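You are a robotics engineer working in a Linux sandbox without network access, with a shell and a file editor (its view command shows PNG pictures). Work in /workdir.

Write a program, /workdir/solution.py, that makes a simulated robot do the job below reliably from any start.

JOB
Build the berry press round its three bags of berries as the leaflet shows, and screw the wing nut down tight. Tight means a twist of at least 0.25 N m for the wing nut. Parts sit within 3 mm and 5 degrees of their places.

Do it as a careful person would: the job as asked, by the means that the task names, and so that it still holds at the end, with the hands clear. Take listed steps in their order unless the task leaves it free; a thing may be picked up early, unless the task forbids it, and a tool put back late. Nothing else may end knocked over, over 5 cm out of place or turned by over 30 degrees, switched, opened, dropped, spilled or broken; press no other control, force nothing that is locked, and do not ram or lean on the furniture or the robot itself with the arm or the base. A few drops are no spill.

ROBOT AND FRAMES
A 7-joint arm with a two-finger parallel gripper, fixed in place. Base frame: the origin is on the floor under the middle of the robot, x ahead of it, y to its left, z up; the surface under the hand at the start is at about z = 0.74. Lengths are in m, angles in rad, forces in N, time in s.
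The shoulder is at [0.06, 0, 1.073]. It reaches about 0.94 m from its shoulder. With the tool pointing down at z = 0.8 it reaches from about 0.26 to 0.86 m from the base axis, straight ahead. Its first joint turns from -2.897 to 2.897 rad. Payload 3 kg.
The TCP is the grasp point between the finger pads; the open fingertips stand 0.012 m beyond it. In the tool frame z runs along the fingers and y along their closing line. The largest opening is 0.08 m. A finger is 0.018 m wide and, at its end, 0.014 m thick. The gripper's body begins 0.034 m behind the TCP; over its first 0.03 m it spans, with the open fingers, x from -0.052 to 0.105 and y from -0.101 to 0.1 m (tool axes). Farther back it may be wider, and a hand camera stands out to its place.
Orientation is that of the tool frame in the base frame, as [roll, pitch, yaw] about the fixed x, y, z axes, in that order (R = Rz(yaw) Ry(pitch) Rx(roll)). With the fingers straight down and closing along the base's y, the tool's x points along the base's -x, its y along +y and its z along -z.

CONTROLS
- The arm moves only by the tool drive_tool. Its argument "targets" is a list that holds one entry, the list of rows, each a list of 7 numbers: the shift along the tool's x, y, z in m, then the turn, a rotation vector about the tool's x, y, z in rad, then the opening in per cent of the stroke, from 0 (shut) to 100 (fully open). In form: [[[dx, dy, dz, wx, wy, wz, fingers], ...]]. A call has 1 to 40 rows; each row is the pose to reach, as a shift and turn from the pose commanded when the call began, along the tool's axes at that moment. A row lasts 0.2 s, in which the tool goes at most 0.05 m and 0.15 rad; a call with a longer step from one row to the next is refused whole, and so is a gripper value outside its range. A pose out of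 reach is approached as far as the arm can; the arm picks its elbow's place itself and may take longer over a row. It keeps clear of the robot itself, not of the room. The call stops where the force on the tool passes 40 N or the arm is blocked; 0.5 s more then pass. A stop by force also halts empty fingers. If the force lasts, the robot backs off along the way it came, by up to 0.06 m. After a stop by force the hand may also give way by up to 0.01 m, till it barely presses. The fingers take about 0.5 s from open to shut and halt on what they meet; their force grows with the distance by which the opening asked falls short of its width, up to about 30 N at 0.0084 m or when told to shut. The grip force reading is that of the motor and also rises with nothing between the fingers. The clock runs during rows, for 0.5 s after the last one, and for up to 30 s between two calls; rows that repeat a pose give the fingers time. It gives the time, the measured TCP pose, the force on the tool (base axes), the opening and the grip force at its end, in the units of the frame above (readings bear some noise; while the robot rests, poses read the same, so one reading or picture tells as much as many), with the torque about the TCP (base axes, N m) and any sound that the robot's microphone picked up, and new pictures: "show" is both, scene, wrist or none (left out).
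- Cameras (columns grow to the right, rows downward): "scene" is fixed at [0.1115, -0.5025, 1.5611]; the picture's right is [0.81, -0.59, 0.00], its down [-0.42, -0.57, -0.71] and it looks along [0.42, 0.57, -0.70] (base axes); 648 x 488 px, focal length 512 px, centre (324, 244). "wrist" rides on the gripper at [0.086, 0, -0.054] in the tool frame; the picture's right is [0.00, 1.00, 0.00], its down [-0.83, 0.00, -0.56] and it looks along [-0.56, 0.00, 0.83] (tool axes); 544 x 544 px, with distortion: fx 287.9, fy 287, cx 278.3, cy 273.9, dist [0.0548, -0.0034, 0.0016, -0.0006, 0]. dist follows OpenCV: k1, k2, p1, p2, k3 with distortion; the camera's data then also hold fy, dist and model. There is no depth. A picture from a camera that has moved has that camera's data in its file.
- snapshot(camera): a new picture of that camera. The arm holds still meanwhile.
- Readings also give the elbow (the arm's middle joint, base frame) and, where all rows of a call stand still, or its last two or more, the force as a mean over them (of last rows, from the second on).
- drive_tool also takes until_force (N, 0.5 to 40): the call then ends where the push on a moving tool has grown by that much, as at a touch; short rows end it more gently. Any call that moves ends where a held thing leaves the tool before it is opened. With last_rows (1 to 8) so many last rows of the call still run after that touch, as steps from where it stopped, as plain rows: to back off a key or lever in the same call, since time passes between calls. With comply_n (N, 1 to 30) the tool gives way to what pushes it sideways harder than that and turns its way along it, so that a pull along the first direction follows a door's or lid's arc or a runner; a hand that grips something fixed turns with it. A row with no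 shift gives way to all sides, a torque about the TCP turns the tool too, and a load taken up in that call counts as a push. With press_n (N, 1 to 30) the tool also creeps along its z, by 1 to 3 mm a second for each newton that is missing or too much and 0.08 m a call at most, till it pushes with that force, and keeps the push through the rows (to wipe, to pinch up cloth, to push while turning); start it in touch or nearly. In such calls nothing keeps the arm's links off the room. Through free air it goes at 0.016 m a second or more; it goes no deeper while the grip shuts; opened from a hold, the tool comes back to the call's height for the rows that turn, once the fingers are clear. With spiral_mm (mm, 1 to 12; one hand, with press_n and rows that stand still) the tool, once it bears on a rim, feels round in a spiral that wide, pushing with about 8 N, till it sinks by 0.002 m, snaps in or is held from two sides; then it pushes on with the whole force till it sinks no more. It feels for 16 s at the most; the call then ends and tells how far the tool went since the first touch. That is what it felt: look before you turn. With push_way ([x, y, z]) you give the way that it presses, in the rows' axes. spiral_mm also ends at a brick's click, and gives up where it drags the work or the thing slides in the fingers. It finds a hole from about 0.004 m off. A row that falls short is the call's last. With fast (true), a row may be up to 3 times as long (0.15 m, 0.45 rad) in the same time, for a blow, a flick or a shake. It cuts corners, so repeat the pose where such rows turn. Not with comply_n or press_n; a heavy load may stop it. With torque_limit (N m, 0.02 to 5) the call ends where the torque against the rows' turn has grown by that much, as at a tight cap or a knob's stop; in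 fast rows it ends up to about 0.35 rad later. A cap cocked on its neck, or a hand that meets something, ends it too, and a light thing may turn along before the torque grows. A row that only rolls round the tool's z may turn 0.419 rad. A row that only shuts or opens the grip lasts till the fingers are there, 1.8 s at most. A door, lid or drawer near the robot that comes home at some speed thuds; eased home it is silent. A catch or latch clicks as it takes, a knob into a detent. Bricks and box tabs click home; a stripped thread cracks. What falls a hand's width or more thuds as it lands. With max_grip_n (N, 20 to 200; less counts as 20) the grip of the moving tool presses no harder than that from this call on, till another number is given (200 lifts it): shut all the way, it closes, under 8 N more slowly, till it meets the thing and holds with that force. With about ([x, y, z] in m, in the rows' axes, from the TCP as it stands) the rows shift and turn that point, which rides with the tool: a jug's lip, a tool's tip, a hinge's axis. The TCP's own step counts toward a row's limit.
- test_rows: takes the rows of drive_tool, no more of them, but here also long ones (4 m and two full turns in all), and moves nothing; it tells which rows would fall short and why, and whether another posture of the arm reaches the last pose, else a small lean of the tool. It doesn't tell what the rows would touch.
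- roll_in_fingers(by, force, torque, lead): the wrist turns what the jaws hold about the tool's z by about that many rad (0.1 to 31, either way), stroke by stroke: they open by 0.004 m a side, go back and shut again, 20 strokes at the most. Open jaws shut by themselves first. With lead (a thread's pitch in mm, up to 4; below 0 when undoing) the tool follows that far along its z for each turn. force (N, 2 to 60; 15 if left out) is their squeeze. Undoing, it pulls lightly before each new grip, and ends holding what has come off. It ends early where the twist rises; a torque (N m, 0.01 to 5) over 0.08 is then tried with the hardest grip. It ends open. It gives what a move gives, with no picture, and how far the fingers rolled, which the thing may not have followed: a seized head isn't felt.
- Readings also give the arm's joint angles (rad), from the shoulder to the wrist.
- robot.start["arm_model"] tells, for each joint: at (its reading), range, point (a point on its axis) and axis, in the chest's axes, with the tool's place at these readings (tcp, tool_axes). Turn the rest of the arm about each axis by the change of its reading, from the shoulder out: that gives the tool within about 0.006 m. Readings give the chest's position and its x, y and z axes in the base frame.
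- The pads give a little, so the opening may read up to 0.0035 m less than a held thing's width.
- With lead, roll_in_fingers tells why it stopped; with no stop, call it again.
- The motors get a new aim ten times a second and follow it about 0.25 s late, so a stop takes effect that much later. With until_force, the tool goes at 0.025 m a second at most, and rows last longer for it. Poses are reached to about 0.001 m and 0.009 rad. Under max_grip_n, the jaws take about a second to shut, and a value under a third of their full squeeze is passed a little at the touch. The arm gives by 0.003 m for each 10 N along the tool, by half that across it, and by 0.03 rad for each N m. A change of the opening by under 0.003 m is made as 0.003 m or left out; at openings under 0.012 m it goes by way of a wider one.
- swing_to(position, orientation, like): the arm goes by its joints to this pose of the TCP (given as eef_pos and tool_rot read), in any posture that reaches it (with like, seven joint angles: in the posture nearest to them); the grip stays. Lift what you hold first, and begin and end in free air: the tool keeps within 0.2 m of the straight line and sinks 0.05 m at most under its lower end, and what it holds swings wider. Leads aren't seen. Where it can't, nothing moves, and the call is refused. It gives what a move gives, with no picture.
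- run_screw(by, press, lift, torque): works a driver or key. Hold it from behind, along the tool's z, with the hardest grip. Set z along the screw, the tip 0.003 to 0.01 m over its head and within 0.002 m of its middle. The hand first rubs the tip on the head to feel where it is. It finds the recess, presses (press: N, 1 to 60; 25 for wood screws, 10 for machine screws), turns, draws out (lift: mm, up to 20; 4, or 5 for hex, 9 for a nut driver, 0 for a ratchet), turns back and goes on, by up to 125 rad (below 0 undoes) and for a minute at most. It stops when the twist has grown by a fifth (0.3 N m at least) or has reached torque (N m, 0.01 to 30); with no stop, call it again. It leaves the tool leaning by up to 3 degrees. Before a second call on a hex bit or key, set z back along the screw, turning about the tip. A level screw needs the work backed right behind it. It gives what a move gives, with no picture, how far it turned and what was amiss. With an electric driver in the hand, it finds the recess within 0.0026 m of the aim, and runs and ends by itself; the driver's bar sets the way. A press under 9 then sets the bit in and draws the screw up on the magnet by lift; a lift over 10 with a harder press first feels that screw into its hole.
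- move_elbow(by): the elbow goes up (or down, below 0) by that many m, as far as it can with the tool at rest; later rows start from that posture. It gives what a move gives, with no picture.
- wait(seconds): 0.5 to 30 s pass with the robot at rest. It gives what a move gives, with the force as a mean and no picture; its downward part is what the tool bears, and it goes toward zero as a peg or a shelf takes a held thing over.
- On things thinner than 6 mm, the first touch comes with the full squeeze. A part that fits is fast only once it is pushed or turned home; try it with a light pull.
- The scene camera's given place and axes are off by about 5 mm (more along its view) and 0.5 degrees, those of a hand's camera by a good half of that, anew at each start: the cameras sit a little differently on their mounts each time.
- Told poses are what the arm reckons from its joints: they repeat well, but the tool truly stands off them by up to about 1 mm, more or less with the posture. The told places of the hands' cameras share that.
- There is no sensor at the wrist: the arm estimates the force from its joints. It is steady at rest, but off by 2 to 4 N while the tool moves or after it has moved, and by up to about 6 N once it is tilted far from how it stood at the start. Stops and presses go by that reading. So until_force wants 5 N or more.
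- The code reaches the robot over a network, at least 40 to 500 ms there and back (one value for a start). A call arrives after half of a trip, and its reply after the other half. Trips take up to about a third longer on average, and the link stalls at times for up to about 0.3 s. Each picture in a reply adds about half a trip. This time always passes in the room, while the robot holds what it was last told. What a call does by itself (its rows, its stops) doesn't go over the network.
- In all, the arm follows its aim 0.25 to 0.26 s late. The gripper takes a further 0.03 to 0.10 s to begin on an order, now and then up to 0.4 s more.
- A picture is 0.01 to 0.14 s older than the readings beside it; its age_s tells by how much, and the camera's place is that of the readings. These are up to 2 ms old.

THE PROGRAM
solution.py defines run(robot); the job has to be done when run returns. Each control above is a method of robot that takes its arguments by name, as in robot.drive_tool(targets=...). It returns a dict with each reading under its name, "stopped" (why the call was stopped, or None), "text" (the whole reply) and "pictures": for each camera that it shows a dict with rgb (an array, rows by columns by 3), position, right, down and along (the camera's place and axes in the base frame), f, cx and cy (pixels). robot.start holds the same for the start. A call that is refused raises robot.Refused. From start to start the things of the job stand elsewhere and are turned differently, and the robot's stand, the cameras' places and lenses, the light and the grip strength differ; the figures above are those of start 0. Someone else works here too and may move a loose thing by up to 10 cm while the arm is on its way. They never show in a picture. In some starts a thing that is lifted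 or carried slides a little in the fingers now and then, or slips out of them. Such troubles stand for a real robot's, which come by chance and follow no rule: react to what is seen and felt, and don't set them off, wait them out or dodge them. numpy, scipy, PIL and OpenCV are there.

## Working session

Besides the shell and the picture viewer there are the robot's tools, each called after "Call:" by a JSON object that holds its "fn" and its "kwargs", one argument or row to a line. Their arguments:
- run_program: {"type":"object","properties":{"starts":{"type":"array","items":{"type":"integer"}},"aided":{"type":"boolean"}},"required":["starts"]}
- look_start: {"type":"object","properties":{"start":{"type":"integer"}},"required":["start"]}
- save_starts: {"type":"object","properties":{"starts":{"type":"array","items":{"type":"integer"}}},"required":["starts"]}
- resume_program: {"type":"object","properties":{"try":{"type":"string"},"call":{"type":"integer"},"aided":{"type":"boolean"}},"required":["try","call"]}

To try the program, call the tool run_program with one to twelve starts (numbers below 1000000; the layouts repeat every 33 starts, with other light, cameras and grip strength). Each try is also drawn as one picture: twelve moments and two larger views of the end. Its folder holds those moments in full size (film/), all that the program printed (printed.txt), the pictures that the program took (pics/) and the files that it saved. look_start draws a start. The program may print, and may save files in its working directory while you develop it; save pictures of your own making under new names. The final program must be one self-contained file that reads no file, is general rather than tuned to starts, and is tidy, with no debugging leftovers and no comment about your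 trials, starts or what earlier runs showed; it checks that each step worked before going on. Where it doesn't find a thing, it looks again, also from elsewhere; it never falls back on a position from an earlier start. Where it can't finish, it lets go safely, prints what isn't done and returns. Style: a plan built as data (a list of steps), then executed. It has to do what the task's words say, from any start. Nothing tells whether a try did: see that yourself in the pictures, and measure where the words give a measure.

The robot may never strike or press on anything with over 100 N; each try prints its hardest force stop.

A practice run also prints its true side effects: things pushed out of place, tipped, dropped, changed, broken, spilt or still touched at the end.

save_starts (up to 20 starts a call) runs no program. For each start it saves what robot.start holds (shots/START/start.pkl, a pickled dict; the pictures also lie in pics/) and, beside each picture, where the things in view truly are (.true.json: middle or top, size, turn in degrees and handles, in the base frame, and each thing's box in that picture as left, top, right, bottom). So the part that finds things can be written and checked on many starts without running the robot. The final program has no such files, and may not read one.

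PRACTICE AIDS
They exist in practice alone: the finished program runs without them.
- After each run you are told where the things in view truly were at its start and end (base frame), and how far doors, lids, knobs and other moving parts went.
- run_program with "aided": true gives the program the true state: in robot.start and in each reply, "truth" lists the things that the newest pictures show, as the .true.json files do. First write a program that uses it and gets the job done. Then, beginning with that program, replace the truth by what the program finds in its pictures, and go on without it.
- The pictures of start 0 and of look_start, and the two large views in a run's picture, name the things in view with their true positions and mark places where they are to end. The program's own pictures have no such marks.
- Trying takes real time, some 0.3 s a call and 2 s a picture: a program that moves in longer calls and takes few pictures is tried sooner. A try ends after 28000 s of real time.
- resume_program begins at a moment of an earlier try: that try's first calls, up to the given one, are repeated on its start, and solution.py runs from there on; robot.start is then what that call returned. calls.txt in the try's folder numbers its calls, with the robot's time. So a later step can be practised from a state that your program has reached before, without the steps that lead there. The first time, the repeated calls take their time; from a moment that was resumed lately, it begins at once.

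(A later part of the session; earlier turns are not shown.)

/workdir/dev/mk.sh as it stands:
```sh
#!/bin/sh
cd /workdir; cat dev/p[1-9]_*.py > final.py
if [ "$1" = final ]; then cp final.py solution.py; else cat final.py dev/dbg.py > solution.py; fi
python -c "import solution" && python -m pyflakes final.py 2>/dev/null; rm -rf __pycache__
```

View /workdir/tmp/m.png

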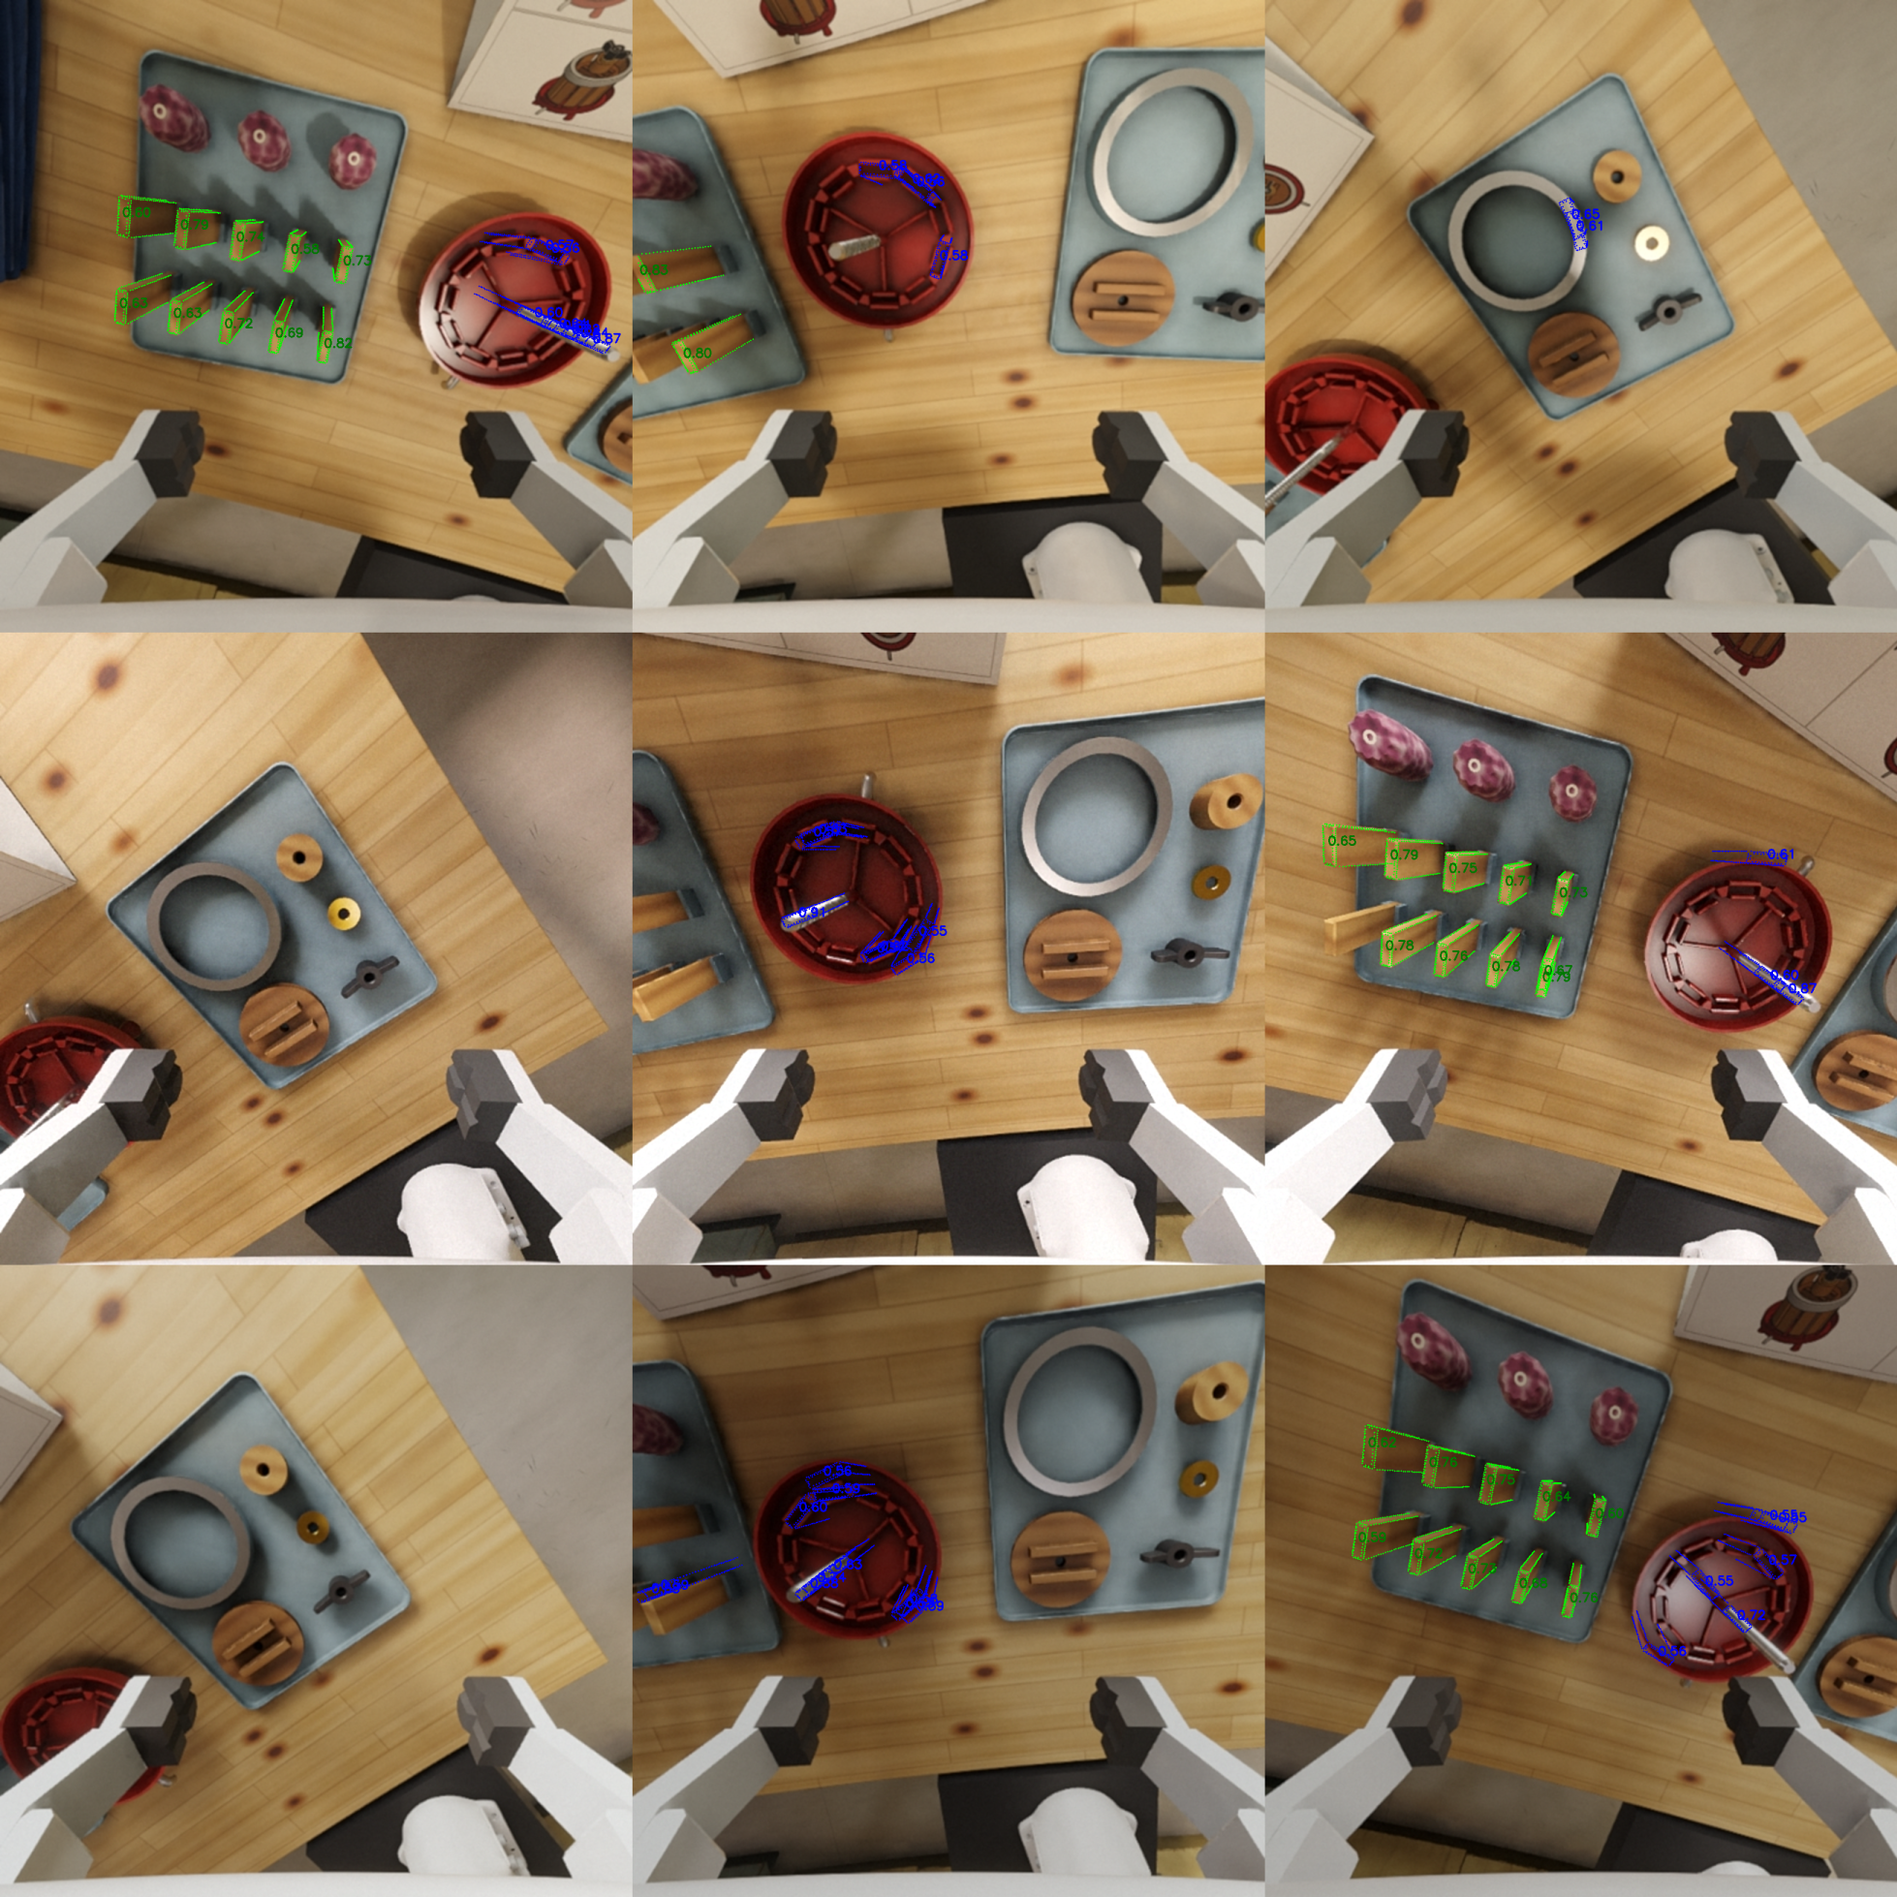

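```bash
cd /workdir; wc -l dev/*.py; cat dev/p1_geo.py dev/p2_shapes.py
```

```text
   39 dev/ba.py
   77 dev/dbg.py
   23 dev/e1.py
   14 dev/e10.py
   19 dev/e11.py
   18 dev/e12.py
   33 dev/e2.py
   16 dev/e3.py
   28 dev/e4.py
   19 dev/e5.py
   15 dev/e6.py
   28 dev/e7.py
   31 dev/e8.py
   35 dev/e9.py
   48 dev/geo.py
   44 dev/lib0.py
   59 dev/lib1.py
   88 dev/p1_geo.py
  158 dev/p2_shapes.py
  154 dev/p3_view.py
   94 dev/p4_find.py
  142 dev/p5_arm.py
  621 dev/p6_job.py
    7 dev/res.py
    5 dev/tools.py
 1815 total
"""Builds the berry press round its three bags and screws the wing nut down.

Everything is found with the wrist camera by matching edge models of the parts.
Poses are 4 x 4 matrices in the base frame; a part's origin is the middle of its underside.
"""
import itertools
import math
from dataclasses import dataclass

import cv2
import numpy as np
from scipy.spatial.transform import Rotation

MM = 0.001
DEG = math.pi / 180
UP = np.array([0.0, 0.0, 1.0])
TABLE = 0.74


# ---------------------------------------------------------------- poses

def spin(vector):
    return Rotation.from_rotvec(vector).as_matrix()


def frame(place=(0, 0, 0), axes=np.eye(3)):
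    pose = np.eye(4)
    pose[:3, :3], pose[:3, 3] = axes, place
    return pose


def upright(x=0.0, y=0.0, z=0.0, yaw=0.0):
    return frame((x, y, z), spin(UP * yaw))


def step_of(six):
    """Poses for shifts and rotation vectors, one or many."""
    six = np.asarray(six, float)
    pose = np.tile(np.eye(4), six.shape[:-1] + (1, 1))
    pose[..., :3, :3], pose[..., :3, 3] = spin(six[..., 3:]), six[..., :3]
    return pose


def inverse(pose):
    return frame(-pose[:3, :3].T @ pose[:3, 3], pose[:3, :3].T)


def carry(pose, points):
    return points @ np.swapaxes(pose[..., :3, :3], -1, -2) + (pose[:, None, :3, 3] if pose.ndim == 3 else pose[:3, 3])


def shifted(pose, by):
    return frame(pose[:3, 3] + by, pose[:3, :3])


def at_height(pose, z):
    return shifted(pose, UP * (z - pose[2, 3]))


def yaw_of(pose):
    return math.atan2(pose[1, 0], pose[0, 0])


def heading(angle):
    return np.array([math.cos(angle), math.sin(angle), 0.0])


def wrapped(angle, period=2 * math.pi):
    return (angle + period / 2) % period - period / 2


def apart(one, other):
    return float(np.linalg.norm(one[:2, 3] - other[:2, 3]))


def hand_at(place, yaw=0.0, lean=0.0):
    """Fingers down, the camera on the side opposite to yaw, the hand leaning towards yaw."""
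    return frame(place, spin(UP * yaw) @ spin([0, lean + math.pi, 0]))


def grid(*axes):
    return np.stack(np.meshgrid(*axes, indexing="ij"), -1).reshape(-1, len(axes))


def span(half, step):
    return np.arange(-round(half / step), round(half / step) + 1) * step


# ---------------------------------------------------------------- solids and their edges (sizes in mm)

def line(start, end, spacing=2.5):
    """Points along an edge, each with the edge's direction."""
    start, end = np.array(start, float), np.array(end, float)
    length = np.linalg.norm(end - start)
    count = max(2, round(length / spacing))
    points = start + ((np.arange(count) + 1.0) / (count + 1))[:, None] * (end - start)
    return np.hstack([points * MM, np.tile((end - start) / length, (count, 1))])


def circle(radius, z, count=None):
    angle = np.linspace(0, 2 * math.pi, count or max(20, round(2.2 * radius)), endpoint=False)
    cos, sin = np.cos(angle), np.sin(angle)
    return np.column_stack([radius * MM * cos, radius * MM * sin, z * MM + 0 * cos, -sin, cos, 0 * cos])


def outline(corners, z, spacing=2.5):
    return np.vstack([line((*a, z), (*b, z), spacing) for a, b in zip(corners, corners[1:] + corners[:1])])


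def turned(edges, angles):
    return np.vstack([np.hstack([edges[:, :3] @ spin(UP * a).T, edges[:, 3:] @ spin(UP * a).T]) for a in angles])


class Box:
    def __init__(self, x, y, z):
        self.sides = np.array([x, y, z], float)
        self.low, self.high = self.sides.T * MM

    def face(self, level=1):
        (x0, x1), (y0, y1), z = self.sides
        return outline([(x0, y0), (x1, y0), (x1, y1), (x0, y1)], z[level])

    def edges(self):
        x, y, z = self.sides
        posts = [line((a, b, z[0]), (a, b, z[1]), 4) for a in x for b in y]
        return np.vstack([self.face(0), self.face(1), *posts])

    def distance(self, points):
        out = np.maximum(self.low - points, points - self.high)
        return np.linalg.norm(np.maximum(out, 0), axis=-1) + np.minimum(out.max(-1), 0)

    def hides(self, eye, points, skin):
        way = points - eye + 1e-12
        a, b = (self.low + skin - eye) / way, (self.high - skin - eye) / way
        return np.maximum(np.minimum(a, b).max(1), 0) < np.minimum(np.maximum(a, b).min(1), 1)


class Tube:
    def __init__(self, inner, outer, z):
        self.inner, self.outer, self.low, self.high = inner * MM, outer * MM, z[0] * MM, z[1] * MM

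    def edges(self):
        return np.vstack([circle(self.outer / MM, z / MM) for z in (self.low, self.high)])

    def distance(self, points):
        radius = np.hypot(points[..., 0], points[..., 1])
        out = np.stack([np.maximum(radius - self.outer, self.inner - radius if self.inner else -1),
                        np.maximum(self.low - points[..., 2], points[..., 2] - self.high)], -1)
        return np.linalg.norm(np.maximum(out, 0), axis=-1) + np.minimum(out.max(-1), 0)

    def hides(self, eye, points, skin):
        way = points - eye + 1e-12
        a, b = (self.low + skin - eye[2]) / way[:, 2], (self.high - skin - eye[2]) / way[:, 2]
        first, last = np.maximum(np.minimum(a, b), 0), np.minimum(np.maximum(a, b), 1)
        nearest = np.clip(-(way[:, :2] @ eye[:2]) / (way[:, :2] ** 2).sum(1), first, last)
        radii = [np.linalg.norm(eye[:2] + t[:, None] * way[:, :2], axis=1) for t in (first, last, nearest)]
        return (first < last) & (radii[2] < self.outer - skin) & (np.maximum(*radii[:2]) > self.inner + skin)

    def flanks(self, eye):
        """The two straight edges of the outline as seen from the eye."""
        reach = math.hypot(*eye[:2])
        if reach < 1.05 * self.outer:
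            return np.zeros((0, 6))
        side = math.acos(self.outer / reach)
        post = line((self.outer / MM, 0, self.low / MM), (self.outer / MM, 0, self.high / MM))
        return turned(post, math.atan2(eye[1], eye[0]) + np.array([side, -side]))


class Shape:
    """A part: its solids, the level outline by which it is searched, its other edges and its paint.

    period is the turn about its axis after which it looks the same, 0 for a round part.
    """

    def __init__(self, name, solids, top, more=(), period=0.0, barrel=None, paint=None, spots=None):
        self.name, self.solids, self.period, self.barrel, self.paint = name, solids, period, barrel, paint
        self.top = np.vstack(top)
        self.angular = bool(np.abs(np.sum(self.top[:, :2] * self.top[:, 3:5], axis=1)).max() > MM)
        self.edges = np.vstack([self.top, *more])
        self.hull = np.vstack([solid.edges()[:, :3] for solid in solids])
        self.spots = None if spots is None else spots[:, :3]

    def edges_from(self, eye):
        return self.edges if self.barrel is None else np.vstack([self.edges, self.barrel.flanks(eye)])


def clearance(points, things):
    near = [(shape, pose) for shape, pose in things if np.linalg.norm(points[0, :2] - pose[:2, 3]) < 0.36]
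    return min([solid.distance(carry(inverse(pose), points)).min() for shape, pose in near for solid in shape.solids], default=1.0)


def overlap(one, other):
    return min(clearance(carry(a[1], a[0].hull), [b]) for a, b in ((one, other), (other, one))) < -MM


SOCKETS = np.arange(10) * 36 * DEG
RIBS = np.arange(3) * 120 * DEG
SOCKET_EDGES = np.vstack([line((r, -w, 51), (r, w, 51), 5) for r, w in ((60.45, 11.5), (64.15, 11.5), (75.2, 15), (79.55, 15))]
                         + [line((65, w, 51), (75, w, 51)) for w in (-17.45, 17.45)])
PAN_MARKS = np.vstack([turned(line((12, w, 44.5), (58, w, 44.5)), RIBS) for w in (-1.5, 1.5)]
                      + [line((106, w, 36), (125, w, 35), 1) for w in (-6.1, 6.1)])
PAN = Shape("pan", [Tube(99.6, 103.75, (36, 56)), Tube(0, 103.75, (28, 36)), Tube(0, 6, (36, 191))],
            [circle(103.75, 56), circle(99.6, 56, 110)], [circle(4.2, 194), turned(SOCKET_EDGES, SOCKETS), PAN_MARKS[::2]],
            period=36 * DEG, paint="red", spots=circle(101.7, 56, 60))

TRAY_RIM = [Box((-169, 169), sorted((s * 138, s * 142.5)), (0, 13.4)) for s in (-1, 1)]
TRAY_RIM += [Box(sorted((s * 164.5, s * 169)), (-142.5, 142.5), (0, 13.4)) for s in (-1, 1)]
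TRAY = Shape("tray", TRAY_RIM,
             [line((s * 169.2, -125, 13.4), (s * 169.2, 125, 13.4), 4) for s in (-1, 1)]
             + [line((-150, s * 142.5, 13.4), (150, s * 142.5, 13.4), 4) for s in (-1, 1)],
             period=180 * DEG, paint="slate", spots=outline([(-158, -132), (158, -132), (158, 132), (-158, 132)], 4, 20))

BAG = Shape("bag", [Tube(0, 20, (0, 76)), Tube(0, 22, (7.5, 60))], [circle(5.55, 78.4, 28), circle(2.5, 78.4, 16)],
            [circle(20, 76, 30), circle(22, 7.5, 40)], barrel=Tube(0, 23, (12, 66)),
            paint="purple", spots=np.vstack([circle(10, 77, 12), circle(15, 76.5, 20)]))

PLANK = Box((-17, 17), (-5, 5), (0, 115))
POSTS = [(x, y) for x in (-17, 17) for y in (-5, 5)]
STAVE = Shape("stave", [Box((-17, 17), (-5, 5), (0, 113.5)), Box((-15.5, 15.5), (-3.5, 3.5), (0, 115))],
              [outline([(-17, -5), (17, -5), (17, 5), (-17, 5)], 113.5, 2)],
              [outline([(-15.5, -3.5), (15.5, -3.5), (15.5, 3.5), (-15.5, 3.5)], 115, 3), *(line((*at, 20), (*at, 113), 4) for at in POSTS)],
              period=180 * DEG, paint="wood",
              spots=np.vstack([line((-15, 0, 115), (15, 0, 115))]
                              + [line((x, y, 25), (x, y, 110), 10) for x, y in ((17, 0), (-17, 0), (0, 5), (0, -5))]))

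HOOP = Shape("hoop", [Tube(66.7, 81.1, (17.5, 21)), Tube(78, 81.1, (0, 21))], [circle(66.7, 21), circle(81.1, 21)],
             [circle(83, 0, 60)])

BATTENS = [Box((-40, 40), y, (14, 27)) for y in ((-23, -11), (11, 23))]
BOARD = Shape("board", [Tube(6.6, 61.5, (0, 14)), *BATTENS], [circle(61.5, 14), circle(6.6, 14)],
              [circle(61.5, 0, 50), *(batten.face() for batten in BATTENS)],
              period=180 * DEG, paint="wood", spots=circle(53, 14, 40))

BLOCK = Shape("block", [Tube(6.6, 26, (0, 30))], [circle(26, 30), circle(7.7, 30)], [circle(26, 0, 40)],
              barrel=Tube(0, 26, (0, 30)), paint="wood", spots=circle(17, 30))

WASHER = Shape("washer", [Tube(6.6, 20, (0, 6))], [circle(20, 6), circle(7.2, 6)], [circle(20, 0, 30)],
               paint="brass", spots=circle(14, 6))

WING_EDGES = np.vstack([line((18, y, 26.5), (36, y, 32.5), 1.5) for y in (-3.7, 3.7)] + [line((41, -3.7, 31), (41, 3.7, 31))])
NUT = Shape("nut", [Tube(6, 16, (0, 26)), Box((16, 41), (-3.7, 3.7), (12, 26)), Box((-41, -16), (-3.7, 3.7), (12, 26))],
            [circle(16, 26), circle(6.6, 26)], [circle(16, 0, 30), turned(WING_EDGES, (0, math.pi))],
            period=180 * DEG, barrel=Tube(0, 16, (0, 26)), paint="iron",
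            spots=np.vstack([circle(12, 26), turned(line((20, 0, 27), (36, 0, 32.5)), (0, math.pi))]))
```

```bash
cd /workdir; cat dev/p3_view.py dev/p4_find.py
```

```text
# ---------------------------------------------------------------- pictures

PAINTS = {  # by the logarithms of red over green and blue over green
    "red": lambda r, b: (r + b > 0.15) & (b < 0.08),
    "purple": lambda r, b: (r > 0.15) & (b > -0.1),
    "wood": lambda r, b: (r - b > 0.17) & (b < -0.03) & (b > -0.85),
    "brass": lambda r, b: r - b > 0.5,
    "iron": lambda r, b: (abs(r) < 0.25) & (abs(b) < 0.2),
    "slate": lambda r, b: r - b < 0.1,
}


def sample(image, uv):
    uv = np.clip(uv, -9, 9999).astype(np.float32)
    flat = uv.reshape(-1, 2)
    flat = np.vstack([flat, np.zeros((-len(flat) % 512, 2), np.float32)]).reshape(-1, 512, 2)
    out = cv2.remap(image, flat, None, cv2.INTER_LINEAR).reshape(flat.shape[0] * 512, -1)[:uv.size // 2]
    return out.reshape(uv.shape[:-1] + image.shape[2:])


def edge_field(tone, blur):
    """Per pixel, the doubled angle of the colour gradient, scaled to at most 1 by its strength."""
    tone = cv2.GaussianBlur(tone, (0, 0), blur)
    gx, gy = (cv2.Sobel(tone, cv2.CV_32F, *order, scale=blur / 8) for order in ((1, 0), (0, 1)))
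    xx, yy, xy = (gx * gx).sum(2), (gy * gy).sum(2), (gx * gy).sum(2)
    return np.dstack([xx - yy, 2 * xy]) / (xx + yy + 0.035 ** 2)[..., None]


def doubled(way):
    """What edge_field shows across an edge that runs this way."""
    x, y = way[..., 0], way[..., 1]
    return np.stack([y * y - x * x, -2 * x * y], -1) / (x * x + y * y + 1e-18)[..., None]


class View:
    """One wrist picture, with the pose of the hand that took it."""

    def __init__(self, picture, hand, mount, gap):
        self.rgb, self.hand, self.mount = picture["rgb"], hand, mount
        self.focal = np.array([picture["f"], picture.get("fy", picture["f"])], float)
        self.centre = np.array([picture["cx"], picture["cy"]], float)
        self.dist = picture.get("dist", [0.0] * 5)
        self.tone = np.log(self.rgb.astype(np.float32) + 20)
        self.free = np.zeros(self.rgb.shape[:2], np.float32)
        self.free[4:-4, 4:-4] = 1
        half = gap / 2 / MM
        pad = grid((-9.5, 9.5), (half, half + 14.5), (-6, 12.5))
        link = np.vstack([grid((-10, 10), (half + 1, half + 15), (-3,)), grid((-11, 11), (half + 7, half + 29), (-28, -38))])
        body = grid((-10, 19), (-90, 0, 90), (-34, -45))
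        for part, side in itertools.product((pad, link, body), (1, -1)):
            corners = self.project(carry(hand, part * [MM, side * MM, MM]))
            cv2.fillConvexPoly(self.free, cv2.convexHull(np.clip(corners, -2000, 2000).astype(np.int32)), 0)
        self.sharp, self.soft = (edge_field(self.tone, blur) * self.free[..., None] for blur in (0.9, 2.2))

    @property
    def eye(self):
        return (self.hand @ self.mount)[:3, 3]

    def project(self, points, mount=None):
        camera = self.hand @ (self.mount if mount is None else mount)
        local = (points - camera[:3, 3]) @ camera[:3, :3]
        depth = np.maximum(local[..., 2], 1e-3)
        x, y = np.clip(local[..., 0] / depth, -2, 2), np.clip(local[..., 1] / depth, -2, 2)
        k1, k2, p1, p2, k3 = self.dist
        r = x * x + y * y
        gain = 1 + r * (k1 + r * (k2 + r * k3))
        return np.stack([x * gain + 2 * p1 * x * y + p2 * (r + 2 * x * x),
                         y * gain + 2 * p2 * x * y + p1 * (r + 2 * y * y)], -1) * self.focal + self.centre

    def shows(self, points, things):
        """Which points are in the picture and not behind the hand or one of the things."""
        seen = sample(self.free, self.project(points)) > 0.9
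        for shape, pose in things:
            back = inverse(pose)
            eye, local = carry(back, self.eye), carry(back, points)
            for solid in shape.solids:
                seen &= ~solid.hides(eye, local, 0.3 * MM)
        return seen

    def edges(self, shape, pose, others):
        edges = shape.edges_from(carry(inverse(pose), self.eye))
        return edges[self.shows(carry(pose, edges[:, :3]), [(shape, pose), *others])]

    def painted(self, shape, pose, others):
        """Whether the picture has the shape's colour where the shape would be."""
        if shape.paint is None:
            return True
        spots = carry(pose, shape.spots + 0.2 * MM * UP)
        spots = spots[self.shows(spots, [(shape, pose), *others])]
        if not len(spots):
            return False
        red, green, blue = sample(self.tone, self.project(spots)).T
        glare = np.minimum(red, blue) > math.log(245)
        return np.mean(PAINTS[shape.paint](red - green, blue - green) | glare) >= 0.4

    def trace(self, edges, poses):
        uv = self.project(carry(poses, edges[:, :3]))
        return uv, self.project(carry(poses, edges[:, :3] + 1e-4 * edges[:, 3:])) - uv

    def scores(self, edges, poses, field):
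        uv, way = self.trace(edges, poses)
        return (sample(field, uv) * doubled(way)).sum(-1).sum(-1) / max(len(edges), 1)

    def snap(self, edges, pose, reach):
        """Moves each edge point across its edge to the nearest strong step in colour."""
        uv, way = self.trace(edges, pose)
        way /= np.linalg.norm(way, axis=1)[:, None] + 1e-12
        normal = way[:, ::-1] * [1, -1]
        offsets = span(reach + 1.5, 0.5)
        across = uv[:, None] + offsets[None, :, None] * normal[:, None]
        profile = sum(sample(self.tone, across + k * way[:, None]) for k in (-1.2, 0, 1.2)) / 3
        slope = np.linalg.norm(profile[:, 4:] + profile[:, 3:-1] - profile[:, 1:-3] - profile[:, :-4], axis=2) / 3
        offsets = offsets[3:-3]
        before, here, after = slope[:, :-2], slope[:, 1:-1], slope[:, 2:]
        merit = np.where((here > before) & (here >= after), np.sqrt(here) * np.exp(-0.5 * (offsets / reach) ** 2), 0)
        pick = np.arange(len(uv)), merit.argmax(1)
        bend = np.minimum(before[pick] - 2 * here[pick] + after[pick], -1e-9)
        offset = offsets[pick[1]] + 0.25 * np.clip((before[pick] - after[pick]) / bend, -2, 2)
        weight = np.clip((here[pick] - 0.02) / 0.06, 0, 1) * (merit[pick] > 0)
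        return uv + offset[:, None] * normal, normal, weight


def descend(misfit, weight, start, sigma, slack):
    """Robust least squares with a prior: the parameters are near 0, by sigma."""
    values = start.copy()
    for _ in range(3):
        error = misfit(values)
        slopes = np.column_stack([(misfit(values + 1e-5 * unit) - error) / 1e-5 for unit in np.eye(len(values))])
        for _ in range(4):
            trust = weight / (1 + (error / slack) ** 2)
            change = -np.linalg.solve(slopes.T @ (slopes * trust[:, None]) + np.diag(sigma ** -2.0),
                                      slopes.T @ (error * trust) + values * sigma ** -2.0)
            values, error = values + change, error + slopes @ change
        if np.abs(change).max() < 1e-3:
            break
    return values


def refine(view, shape, pose, others, sigma, pivot=None, start=None, reaches=(3.0, 2.0, 1.5)):
    """Fits the shape to the picture; it may move by about sigma along and round the pivot's axes."""
    pivot = frame(pose[:3, 3]) if pivot is None else pivot
    local = inverse(pivot) @ pose
    values = np.zeros(6) if start is None else start
    for reach in reaches:
        edges = view.edges(shape, pivot @ step_of(values) @ local, others)
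        if len(edges) < 12:
            return pose, 0.0
        found, normal, weight = view.snap(edges, pivot @ step_of(values) @ local, reach)
        values = descend(lambda six: ((view.project(carry(pivot @ step_of(six) @ local, edges[:, :3])) - found) * normal).sum(1),
                         weight, values, np.array(sigma), reach / 3)
    pose = pivot @ step_of(values) @ local
    return pose, float(view.scores(edges, pose, view.sharp))


# ---------------------------------------------------------------- finding parts

RESTING = (0.01, 0.01, 1e-5, 1e-5, 1e-5, 0.1)
ROUGHLY_RESTING = (0.01, 0.01, 0.004, 0.004, 0.004, 0.1)
SHIFTS = grid(span(7 * MM, MM), span(7 * MM, MM), span(8 * MM, 2 * MM), [0], [0], span(1.5 * DEG, 1.5 * DEG))


def sweep(view, shape, z, around, half, count):
    """The likeliest poses of the shape standing at height z, from its top outline alone."""
    level = z + shape.top[0, 2]
    size = float(np.abs(shape.top[:, :2]).max()) * 1.1
    pitch = max(0.7 * MM, (view.eye[2] - level) / view.focal[0], (half + size) / 260, size / 60)
    axis = span(half + size, pitch)
    places = np.dstack([*np.meshgrid(axis + around[0], axis + around[1]), np.full((len(axis), len(axis)), level)])
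    uv = view.project(places)
    field = edge_field(sample(view.tone, uv), 1.0) * (sample(view.free, uv) > 0.99)[..., None]
    yaws = np.arange(0, shape.period, min(1.8 * pitch / size, 7.5 * DEG)) if shape.angular else [0.0]
    reach = round(1.45 * size / pitch)
    maps = []
    for yaw in yaws:
        top = turned(shape.top, [yaw])
        kernel = np.zeros((2 * reach + 1, 2 * reach + 1, 2), np.float32)
        cells = np.round(top[:, :2] / pitch).astype(int) + reach
        np.add.at(kernel, (cells[:, 1], cells[:, 0]), doubled(top[:, 3:5]) / len(top))
        maps.append(sum(cv2.filter2D(field[..., k], -1, kernel[..., k], borderType=cv2.BORDER_CONSTANT) for k in (0, 1)))
    best, which = np.max(maps, 0), np.argmax(maps, 0)
    peaks = (best == cv2.dilate(best, np.ones((7, 7)))) & (best > 0.12) & (np.abs(places[..., :2] - around[:2]).max(-1) < half)
    cells = np.argwhere(peaks)[np.argsort(-best[peaks])][:count]
    return [upright(*places[i, j, :2], z, yaws[which[i, j]]) for i, j in cells]


def spout_scores(view, pan, others):
    """How well the ribs and the spout fit for each of the turns that leave the sockets alike."""
    poses = [pan @ upright(yaw=angle) for angle in SOCKETS]
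    return np.array([view.scores(PAN_MARKS[view.shows(carry(pose, PAN_MARKS[:, :3]), [(PAN, pose), *others])], pose, view.sharp)
                     for pose in poses])


def sightings(view, shape, z, around, half, others, count=6, sigma=RESTING):
    """Scores and poses of what looks like the shape standing at height z, the best first."""
    likely = [pose for pose in sweep(view, shape, z, around, half, 12 * count)
              if clearance(carry(pose, shape.hull[::4]), others) > -6 * MM and view.painted(shape, pose, [])]
    if shape.angular:
        likely.sort(key=lambda pose: -view.scores(view.edges(shape, pose, []), pose, view.soft + view.sharp))
    found = []
    for pose in likely[:count]:
        if shape.period and not shape.angular:
            poses = pose @ step_of(np.outer(np.arange(0, shape.period, 1.5 * DEG), [0, 0, 0, 0, 0, 1]))
            pose = poses[np.argmax(view.scores(shape.edges, poses, view.sharp + view.soft))]
        pose, score = refine(view, shape, pose, others, sigma)
        if shape is PAN:
            pose, score = track(view, shape, pose, others, SHIFTS, sigma)
            pose, score = refine(view, shape, pose @ upright(yaw=SOCKETS[np.argmax(spout_scores(view, pose, others))]), others, sigma)
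        if view.painted(shape, pose, others):
            in_sight = view.shows(carry(pose, shape.top[:, :3]), []).mean()
            found.append((score * min(1.0, in_sight / 0.6), pose))
    return sorted(found, key=lambda sighting: -sighting[0])


def track(view, shape, pose, others, offsets, sigma, pivot=None):
    """Fits a shape that is near the given pose, beginning from the best of a set of offsets."""
    pivot = frame(pose[:3, 3]) if pivot is None else pivot
    edges = view.edges(shape, pose, others)
    if len(edges) < 12:
        return pose, 0.0
    edges = edges[::max(1, len(edges) // 110)]
    scores = view.scores(edges, pivot @ step_of(offsets) @ inverse(pivot) @ pose, view.soft + view.sharp)
    cost = 0.02 * np.linalg.norm(offsets / np.array(sigma), axis=1)
    fits = [refine(view, shape, pose, others, sigma, pivot, start) for start in (np.zeros(6), offsets[np.argmax(scores - cost)])]
    return fits[1] if fits[1][1] > fits[0][1] + 0.03 else fits[0]


def calibrate(views, poses, mount):
    """The camera's true seat on the hand and the pan's pose, from views of the pan with a fit each."""
    guess = at_height(upright(*np.mean([pose[:3, 3] for pose in poses], 0), yaw_of(poses[-1])), TABLE)
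    sigma = np.array([2 * MM] * 3 + [0.003] * 3 + [0.02, 0.02, MM, 0.1])
    values = np.zeros(10)
    for reach in (2.0, 2.0, 1.5, 1.5):
        edges = [view.edges(PAN, pose, []) for view, pose in zip(views, poses)]
        snapped = [view.snap(seen, pose, reach) for view, seen, pose in zip(views, edges, poses)]

        def misfit(x):
            seat, pan = mount @ step_of(x[:6]), guess @ upright(*x[6:])
            return np.concatenate([((view.project(carry(pan, seen[:, :3]), seat) - found) * normal).sum(1)
                                   for view, seen, (found, normal, _) in zip(views, edges, snapped)])

        for slack in (4.0, reach / 3):
            values = descend(misfit, np.concatenate([weight for *_, weight in snapped]) / 4, values, sigma, slack)
        poses = [guess @ upright(*values[6:])] * len(views)
        for view in views:
            view.mount = mount @ step_of(values[:6])
    return views[0].mount, poses[0]
```

```bash
cd /workdir; cat dev/p5_arm.py; cat dev/dbg.py dev/res.py
```

```text
# ---------------------------------------------------------------- the arm

FULLY_OPEN = 0.08
SHOULDER = np.array([0.06, 0.0, 1.073])
LONGEST_STRETCH = 0.708
EASY_STRETCH = 0.69
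TWIST_RANGE = (-108 * DEG, 198 * DEG)
HAND_BODY = np.vstack([grid((-18, 0, 18), span(100, 6.25), (-34,)), grid((-18, 18), span(100, 12.5), (-50, -70)),
                       grid((-52, -40, -28), (-16, -8, 0, 8, 16), (-45, -63, -82)), grid((75, 90, 105), (-13, 0, 13), (-52,)),
                       *(grid((x,), (-8, 0, 8), (z,)) for x, z in ((30, -86), (40, -83), (50, -79), (60, -75), (70, -71)))]) * MM


class Trouble(Exception):
    """Something did not go as planned; the step may be tried again."""


def hand_points(opening):
    half = opening / 2 / MM
    finger = np.vstack([grid((-9, 0, 9), (half, half + 7, half + 14), (12, 3, -6)),
                        grid((-10, 0, 10), (half + 6, half + 13, half + 20), (-18,)), grid((-11, 11), (half + 26,), (-28,))])
    return np.vstack([finger * MM, finger * [MM, -MM, MM], HAND_BODY])


def bearing(hand):
    return math.atan2(hand[1, 3] - SHOULDER[1], hand[0, 3] - SHOULDER[0])


def tilt_and_yaw(hand):
    """Splits the hand's orientation; the yaw is unwrapped into the range of the last joint."""
    back = -hand[:3, 2]
    axis = np.cross(UP, back)
    tilt = axis / (np.linalg.norm(axis) + 1e-12) * math.atan2(np.linalg.norm(axis), back[2])
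    yaw = yaw_of(spin(-tilt) @ hand[:3, :3] @ spin([0, math.pi, 0]))
    middle = bearing(hand) + sum(TWIST_RANGE) / 2
    return tilt, middle + wrapped(yaw - middle)


def twist(hand):
    """The turn of the hand against its bearing from the shoulder."""
    return tilt_and_yaw(hand)[1] - bearing(hand)


def stretch(hand):
    """How far the wrist's centre is from the shoulder."""
    along = hand[:3, 2]
    way = SHOULDER - (hand[:3, 3] - 0.207 * along)
    return math.hypot(np.linalg.norm(way - (way @ along) * along) - 0.088, way @ along)


def reachable(hand):
    return stretch(hand) < LONGEST_STRETCH and TWIST_RANGE[0] < twist(hand) < TWIST_RANGE[1]


def between(start, end, share):
    (tilt0, yaw0), (tilt1, yaw1) = tilt_and_yaw(start), tilt_and_yaw(end)
    level = hand_at(start[:3, 3] + share * (end[:3, 3] - start[:3, 3]), yaw0 + share * (yaw1 - yaw0))
    return frame(level[:3, 3], spin(tilt0 + share * (tilt1 - tilt0)) @ level[:3, :3])


def angle_between(one, other):
    return float(Rotation.from_matrix(one[:3, :3].T @ other[:3, :3]).magnitude())


class Arm:
    def __init__(self, robot):
        self.robot, self.reading = robot, robot.start
        self.aim = self.pose
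        self.opening = FULLY_OPEN
        picture = robot.start["pictures"]["wrist"]
        axes = Rotation.from_matrix(np.column_stack([picture[key] for key in ("right", "down", "along")])).as_matrix()
        self.mount = inverse(self.pose) @ frame(picture["position"], axes)

    @property
    def pose(self):
        return frame(self.reading["eef_pos"], Rotation.from_euler("xyz", self.reading["tool_rot"]).as_matrix())

    @property
    def gap(self):
        return self.reading["finger_gap"]

    def drive(self, poses, **options):
        """Sends poses as rows; tells why the arm stopped short, or None."""
        for first in range(0, len(poses), 40):
            batch = poses[first:first + 40]
            steps = [inverse(self.aim) @ pose for pose in batch]
            rows = [[*map(float, step[:3, 3]), *map(float, Rotation.from_matrix(step[:3, :3]).as_rotvec()),
                     100 * self.opening / FULLY_OPEN] for step in steps]
            try:
                self.reading = self.robot.drive_tool(targets=[rows], **options)
            except self.robot.Refused as refusal:
                raise Trouble(f"a move was refused: {refusal}") from None
            if self.reading["stopped"]:
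                self.aim = self.pose
                return self.reading["stopped"]
            self.aim = at_height(batch[-1], self.pose[2, 3]) if "press_n" in options else batch[-1]
        return None

    def settle(self):
        """In free air the hand is where it was told to be: corrects the reckoning of that aim."""
        strayed = np.linalg.norm(self.pose[:3, 3] - self.aim[:3, 3]) > 2 * MM or angle_between(self.pose, self.aim) > 0.025
        self.aim = between(self.aim, self.pose, 1.0 if strayed else 0.25)

    def move(self, *targets, step=0.045, rest=1, **options):
        """Goes along straight lines through the targets."""
        poses, start = [], self.aim
        for target in targets:
            (tilt0, yaw0), (tilt1, yaw1) = tilt_and_yaw(start), tilt_and_yaw(target)
            count = math.ceil(max(np.linalg.norm(target[:3, 3] - start[:3, 3]) / step,
                                  (np.linalg.norm(tilt1 - tilt0) + abs(yaw1 - yaw0)) / 0.14, 1))
            poses += [between(start, target, (k + 1) / count) for k in range(count)] + [target] * rest
            start = target
        return self.drive(poses, **options)

    def shift(self, by, **options):
        return self.move(shifted(self.aim, by), **options)

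    def feel(self, by, force=9.0):
        """Shifts slowly and stops at a touch."""
        start = self.aim
        if self.shift(by, step=2.5 * MM, rest=0, until_force=force):
            self.aim = shifted(start, by * ((self.pose[:3, 3] - start[:3, 3]) @ by) / (by @ by))

    def roll(self, angle, step=0.3, **options):
        count = max(1, math.ceil(abs(angle) / step))
        return self.drive([self.aim @ upright(yaw=angle * (k + 1) / count) for k in range(count)], **options)

    def jaws(self, opening):
        self.opening = min(opening, FULLY_OPEN)
        self.drive([self.aim] * 2)

    def centre(self, point, target):
        """Brings a point that rides with the hand over the target; a small hop frees the joints from sticking."""
        for _ in range(3):
            error = (target - carry(self.pose, point)) * [1, 1, 0]
            if np.linalg.norm(error) < 0.5 * MM:
                return
            self.move(shifted(self.aim, error + 4 * MM * UP), shifted(self.aim, error), rest=1)

    def look(self):
        return View(self.robot.snapshot(camera="wrist")["pictures"]["wrist"], self.pose, self.mount, self.gap)




# ======== development only
import pickle as _pk, traceback as _tb, time as _tm
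_RESUME=None
_ALL=[]; _LOG=[]; _N=[0]; _JOB=[None]
def _xy(p): return '(%.1f %.1f %.1f y%.1f t%.1f)'%(*(p[:3,3]*1000),yaw_of(p)/DEG,math.acos(min(1,abs(p[2,2])))/DEG)
def _log(*a):
    j=_JOB[0]; _LOG.append('[%d %.0fs] '%(_N[0],j.arm.reading['clock'] if j else 0)+' '.join(str(x) for x in a))
class _Rob:
    def __init__(s,r): s.r=r; s.start=r.start; s.Refused=r.Refused
    def __getattr__(s,k):
        f=getattr(s.r,k)
        def g(**kw):
            o=f(**kw); _N[0]+=1
            snd=[l for l in o['text'].split('\n') if 'sound' in l or 'hear' in l]
            if o['stopped'] or snd or k not in('drive_tool','snapshot'): _log('  stop',{a:b for a,b in kw.items() if a!='targets'},o.get('eef_pos'),'F',o.get('wrist_force'),'T',o.get('wrist_torque'),'gap',o.get('finger_gap'),(o['stopped'] or '')[:220].replace('the force on the tool changed by as much as was asked','touch'),snd or '')
            s.truth=o.get('truth')
            if k!='snapshot':
                a=_JOB[0].arm.aim if _JOB[0] else None; r=kw.get('targets',[[[0]*7]])[0]
                _ALL.append('%d %.1f %s n%d last%s %s -> %s rpy%s F%s T%s gap %.4f j7 %.2f %s'%(_N[0],o['clock'],k,len(r),np.round(np.array(r[-1])*[1000,1000,1000,1/DEG,1/DEG,1/DEG,1],1).tolist(),{a:b for a,b in kw.items() if a!='targets'},np.round(np.array(o['eef_pos'])*1000,1).tolist(),np.round([wrapped(o['tool_rot'][0]-math.pi)/DEG,o['tool_rot'][1]/DEG,wrapped(o['tool_rot'][2]-math.pi)/DEG],1).tolist(),o['wrist_force'],o['wrist_torque'],o['finger_gap'],o.get('joint angles',o.get('joint_angles',[0]))[-1],(o['stopped'] or '')[:60]))
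            return o
        return g
_V=[]
_look=Arm.look
def _look2(s):
    v=_look(s); j=_JOB[0]; v.n=_N[0]
    T=lambda L:[(t.part.shape.name,t.pose.copy()) for t in L]
    _V.append(dict(n=_N[0],hand=v.hand,mount=v.mount,gap=s.gap,pan=j.pan,table=j.table,trays=list(j.trays),loose=T(j.loose),built=T(j.built),held=T([j.held] if j.held else []),truth=s.robot.truth))
    return v
Arm.look=_look2
_track=track
def track(view,shape,pose,others,offsets,sigma,pivot=None):
    p,s=_track(view,shape,pose,others,offsets,sigma,pivot)
    pv=frame(pose[:3,3]) if pivot is None else pivot; d=inverse(pv)@p@inverse(pose)@pv
    _log('  track',shape.name,'held' if pivot is not None else '','%.2f'%s,'n',len(view.edges(shape,p,others)),np.round(d[:3,3]*1000,1),np.round(Rotation.from_matrix(d[:3,:3]).as_rotvec()/DEG,1))
    return p,s
def _wrap(name,after):
    f=getattr(Job,name)
    def g(s,*a,**k):
        r=f(s,*a,**k); after(s,r,*a); return r
    setattr(Job,name,g)
_wrap('take_stock',lambda s,r,*a:_log('stock',r,'pan',_xy(s.pan),'trays',[_xy(t) for t in s.trays],[t.part.shape.name+'(%.0f %.0f %.0f)'%tuple(t.pose[:3,3]*1000) for t in s.loose]))
_wrap('close_look',lambda s,r,t:_log('  close',r,t.part.shape.name,_xy(t.pose),'hand',_xy(s.arm.pose)))
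_wrap('slide_tray',lambda s,r,t,d:_log('slide',_xy(t),d))
_wrap('find_tray',lambda s,r,t:_log('tray',_xy(r)))
_wrap('find_pan',lambda s,r:_log('!find_pan',_xy(s.pan)))
_wrap('holds_twist',lambda s,r:_log('twist',r,s.arm.reading['wrist_torque']))
_wrap('insert',lambda s,r,*a:_log('  in',_xy(inverse(s.pan@r)@s.arm.pose@s.held.pose),'F',s.arm.reading['wrist_force']))
_co=carry_out
_print=print
_EV=[]
def print(*a): _log('!!',*a); _EV.append(_LOG[-1][:170])
def carry_out(job,name,action,args):
    _JOB[0]=job; _log('STEP',name); r=_co(job,name,action,args)
    if action is Job.calibrate: _log('mount',np.round(job.arm.mount[:3,3]*1000,1),'pan',_xy(job.pan))
    return r
_run=run
def run(robot):
    t=_tm.process_time()
    try:
        rob=_Rob(robot)
        if _RESUME:
            st,step,call=_pk.loads(_RESUME); _N[0]=call
            rob.start={**rob.wait(seconds=0.5),'pictures':rob.snapshot(camera='wrist')['pictures']}
            while not PLAN[0][0].startswith(step): PLAN.pop(0)
            init=Job.__init__
            def init2(j,r):
                init(j,r); P={p.shape.name:p for p in PARTS}; T=lambda L:[Thing(P[n],p) for n,p in L]
                j.arm.mount,j.pan,j.table,j.trays,j.loose,j.built=st['mount'],st['pan'],st['table'],st['trays'],T(st['loose']),T(st['built'])
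                j.held=(T(st['held'])+[None])[0]; j.arm.opening=0.0 if j.held else j.arm.gap
                for k,v in st.get('more',{}).items(): setattr(j,k,v)
            Job.__init__=init2
        _run(rob)
    except Exception: _EV.append(_tb.format_exc()[-700:]); _log(_tb.format_exc())
    open('all.txt','w').write('\n'.join(_ALL)+'\n'); open('log.txt','w').write('\n'.join(_LOG)+'\n'); _pk.dump(_V,open('views.pkl','wb'))
    _print('\n'.join(_EV[-10:])); _print('cpu %.0f'%(_tm.process_time()-t))
# usage: res.py run view_n step_prefix  -> solution.py resumes with the state saved at that view
import sys,pickle,glob,subprocess
subprocess.run(['/workdir/dev/mk.sh'])
d=glob.glob('/workdir/runs/%s*'%sys.argv[1])[0]; n=int(sys.argv[2])
V=pickle.load(open(d+'/views.pkl','rb')); st=[v for v in V if v['n']<=n][-1]; st.pop('truth',None)
s=open('/workdir/solution.py').read().replace('_RESUME=None','_RESUME=%r'%pickle.dumps((st,sys.argv[3],n)))
open('/workdir/solution.py','w').write(s); print(d,'state of view',st['n'],'held',[h[0] for h in st['held']],'built',len(st['built']),'loose',len(st['loose']))
```

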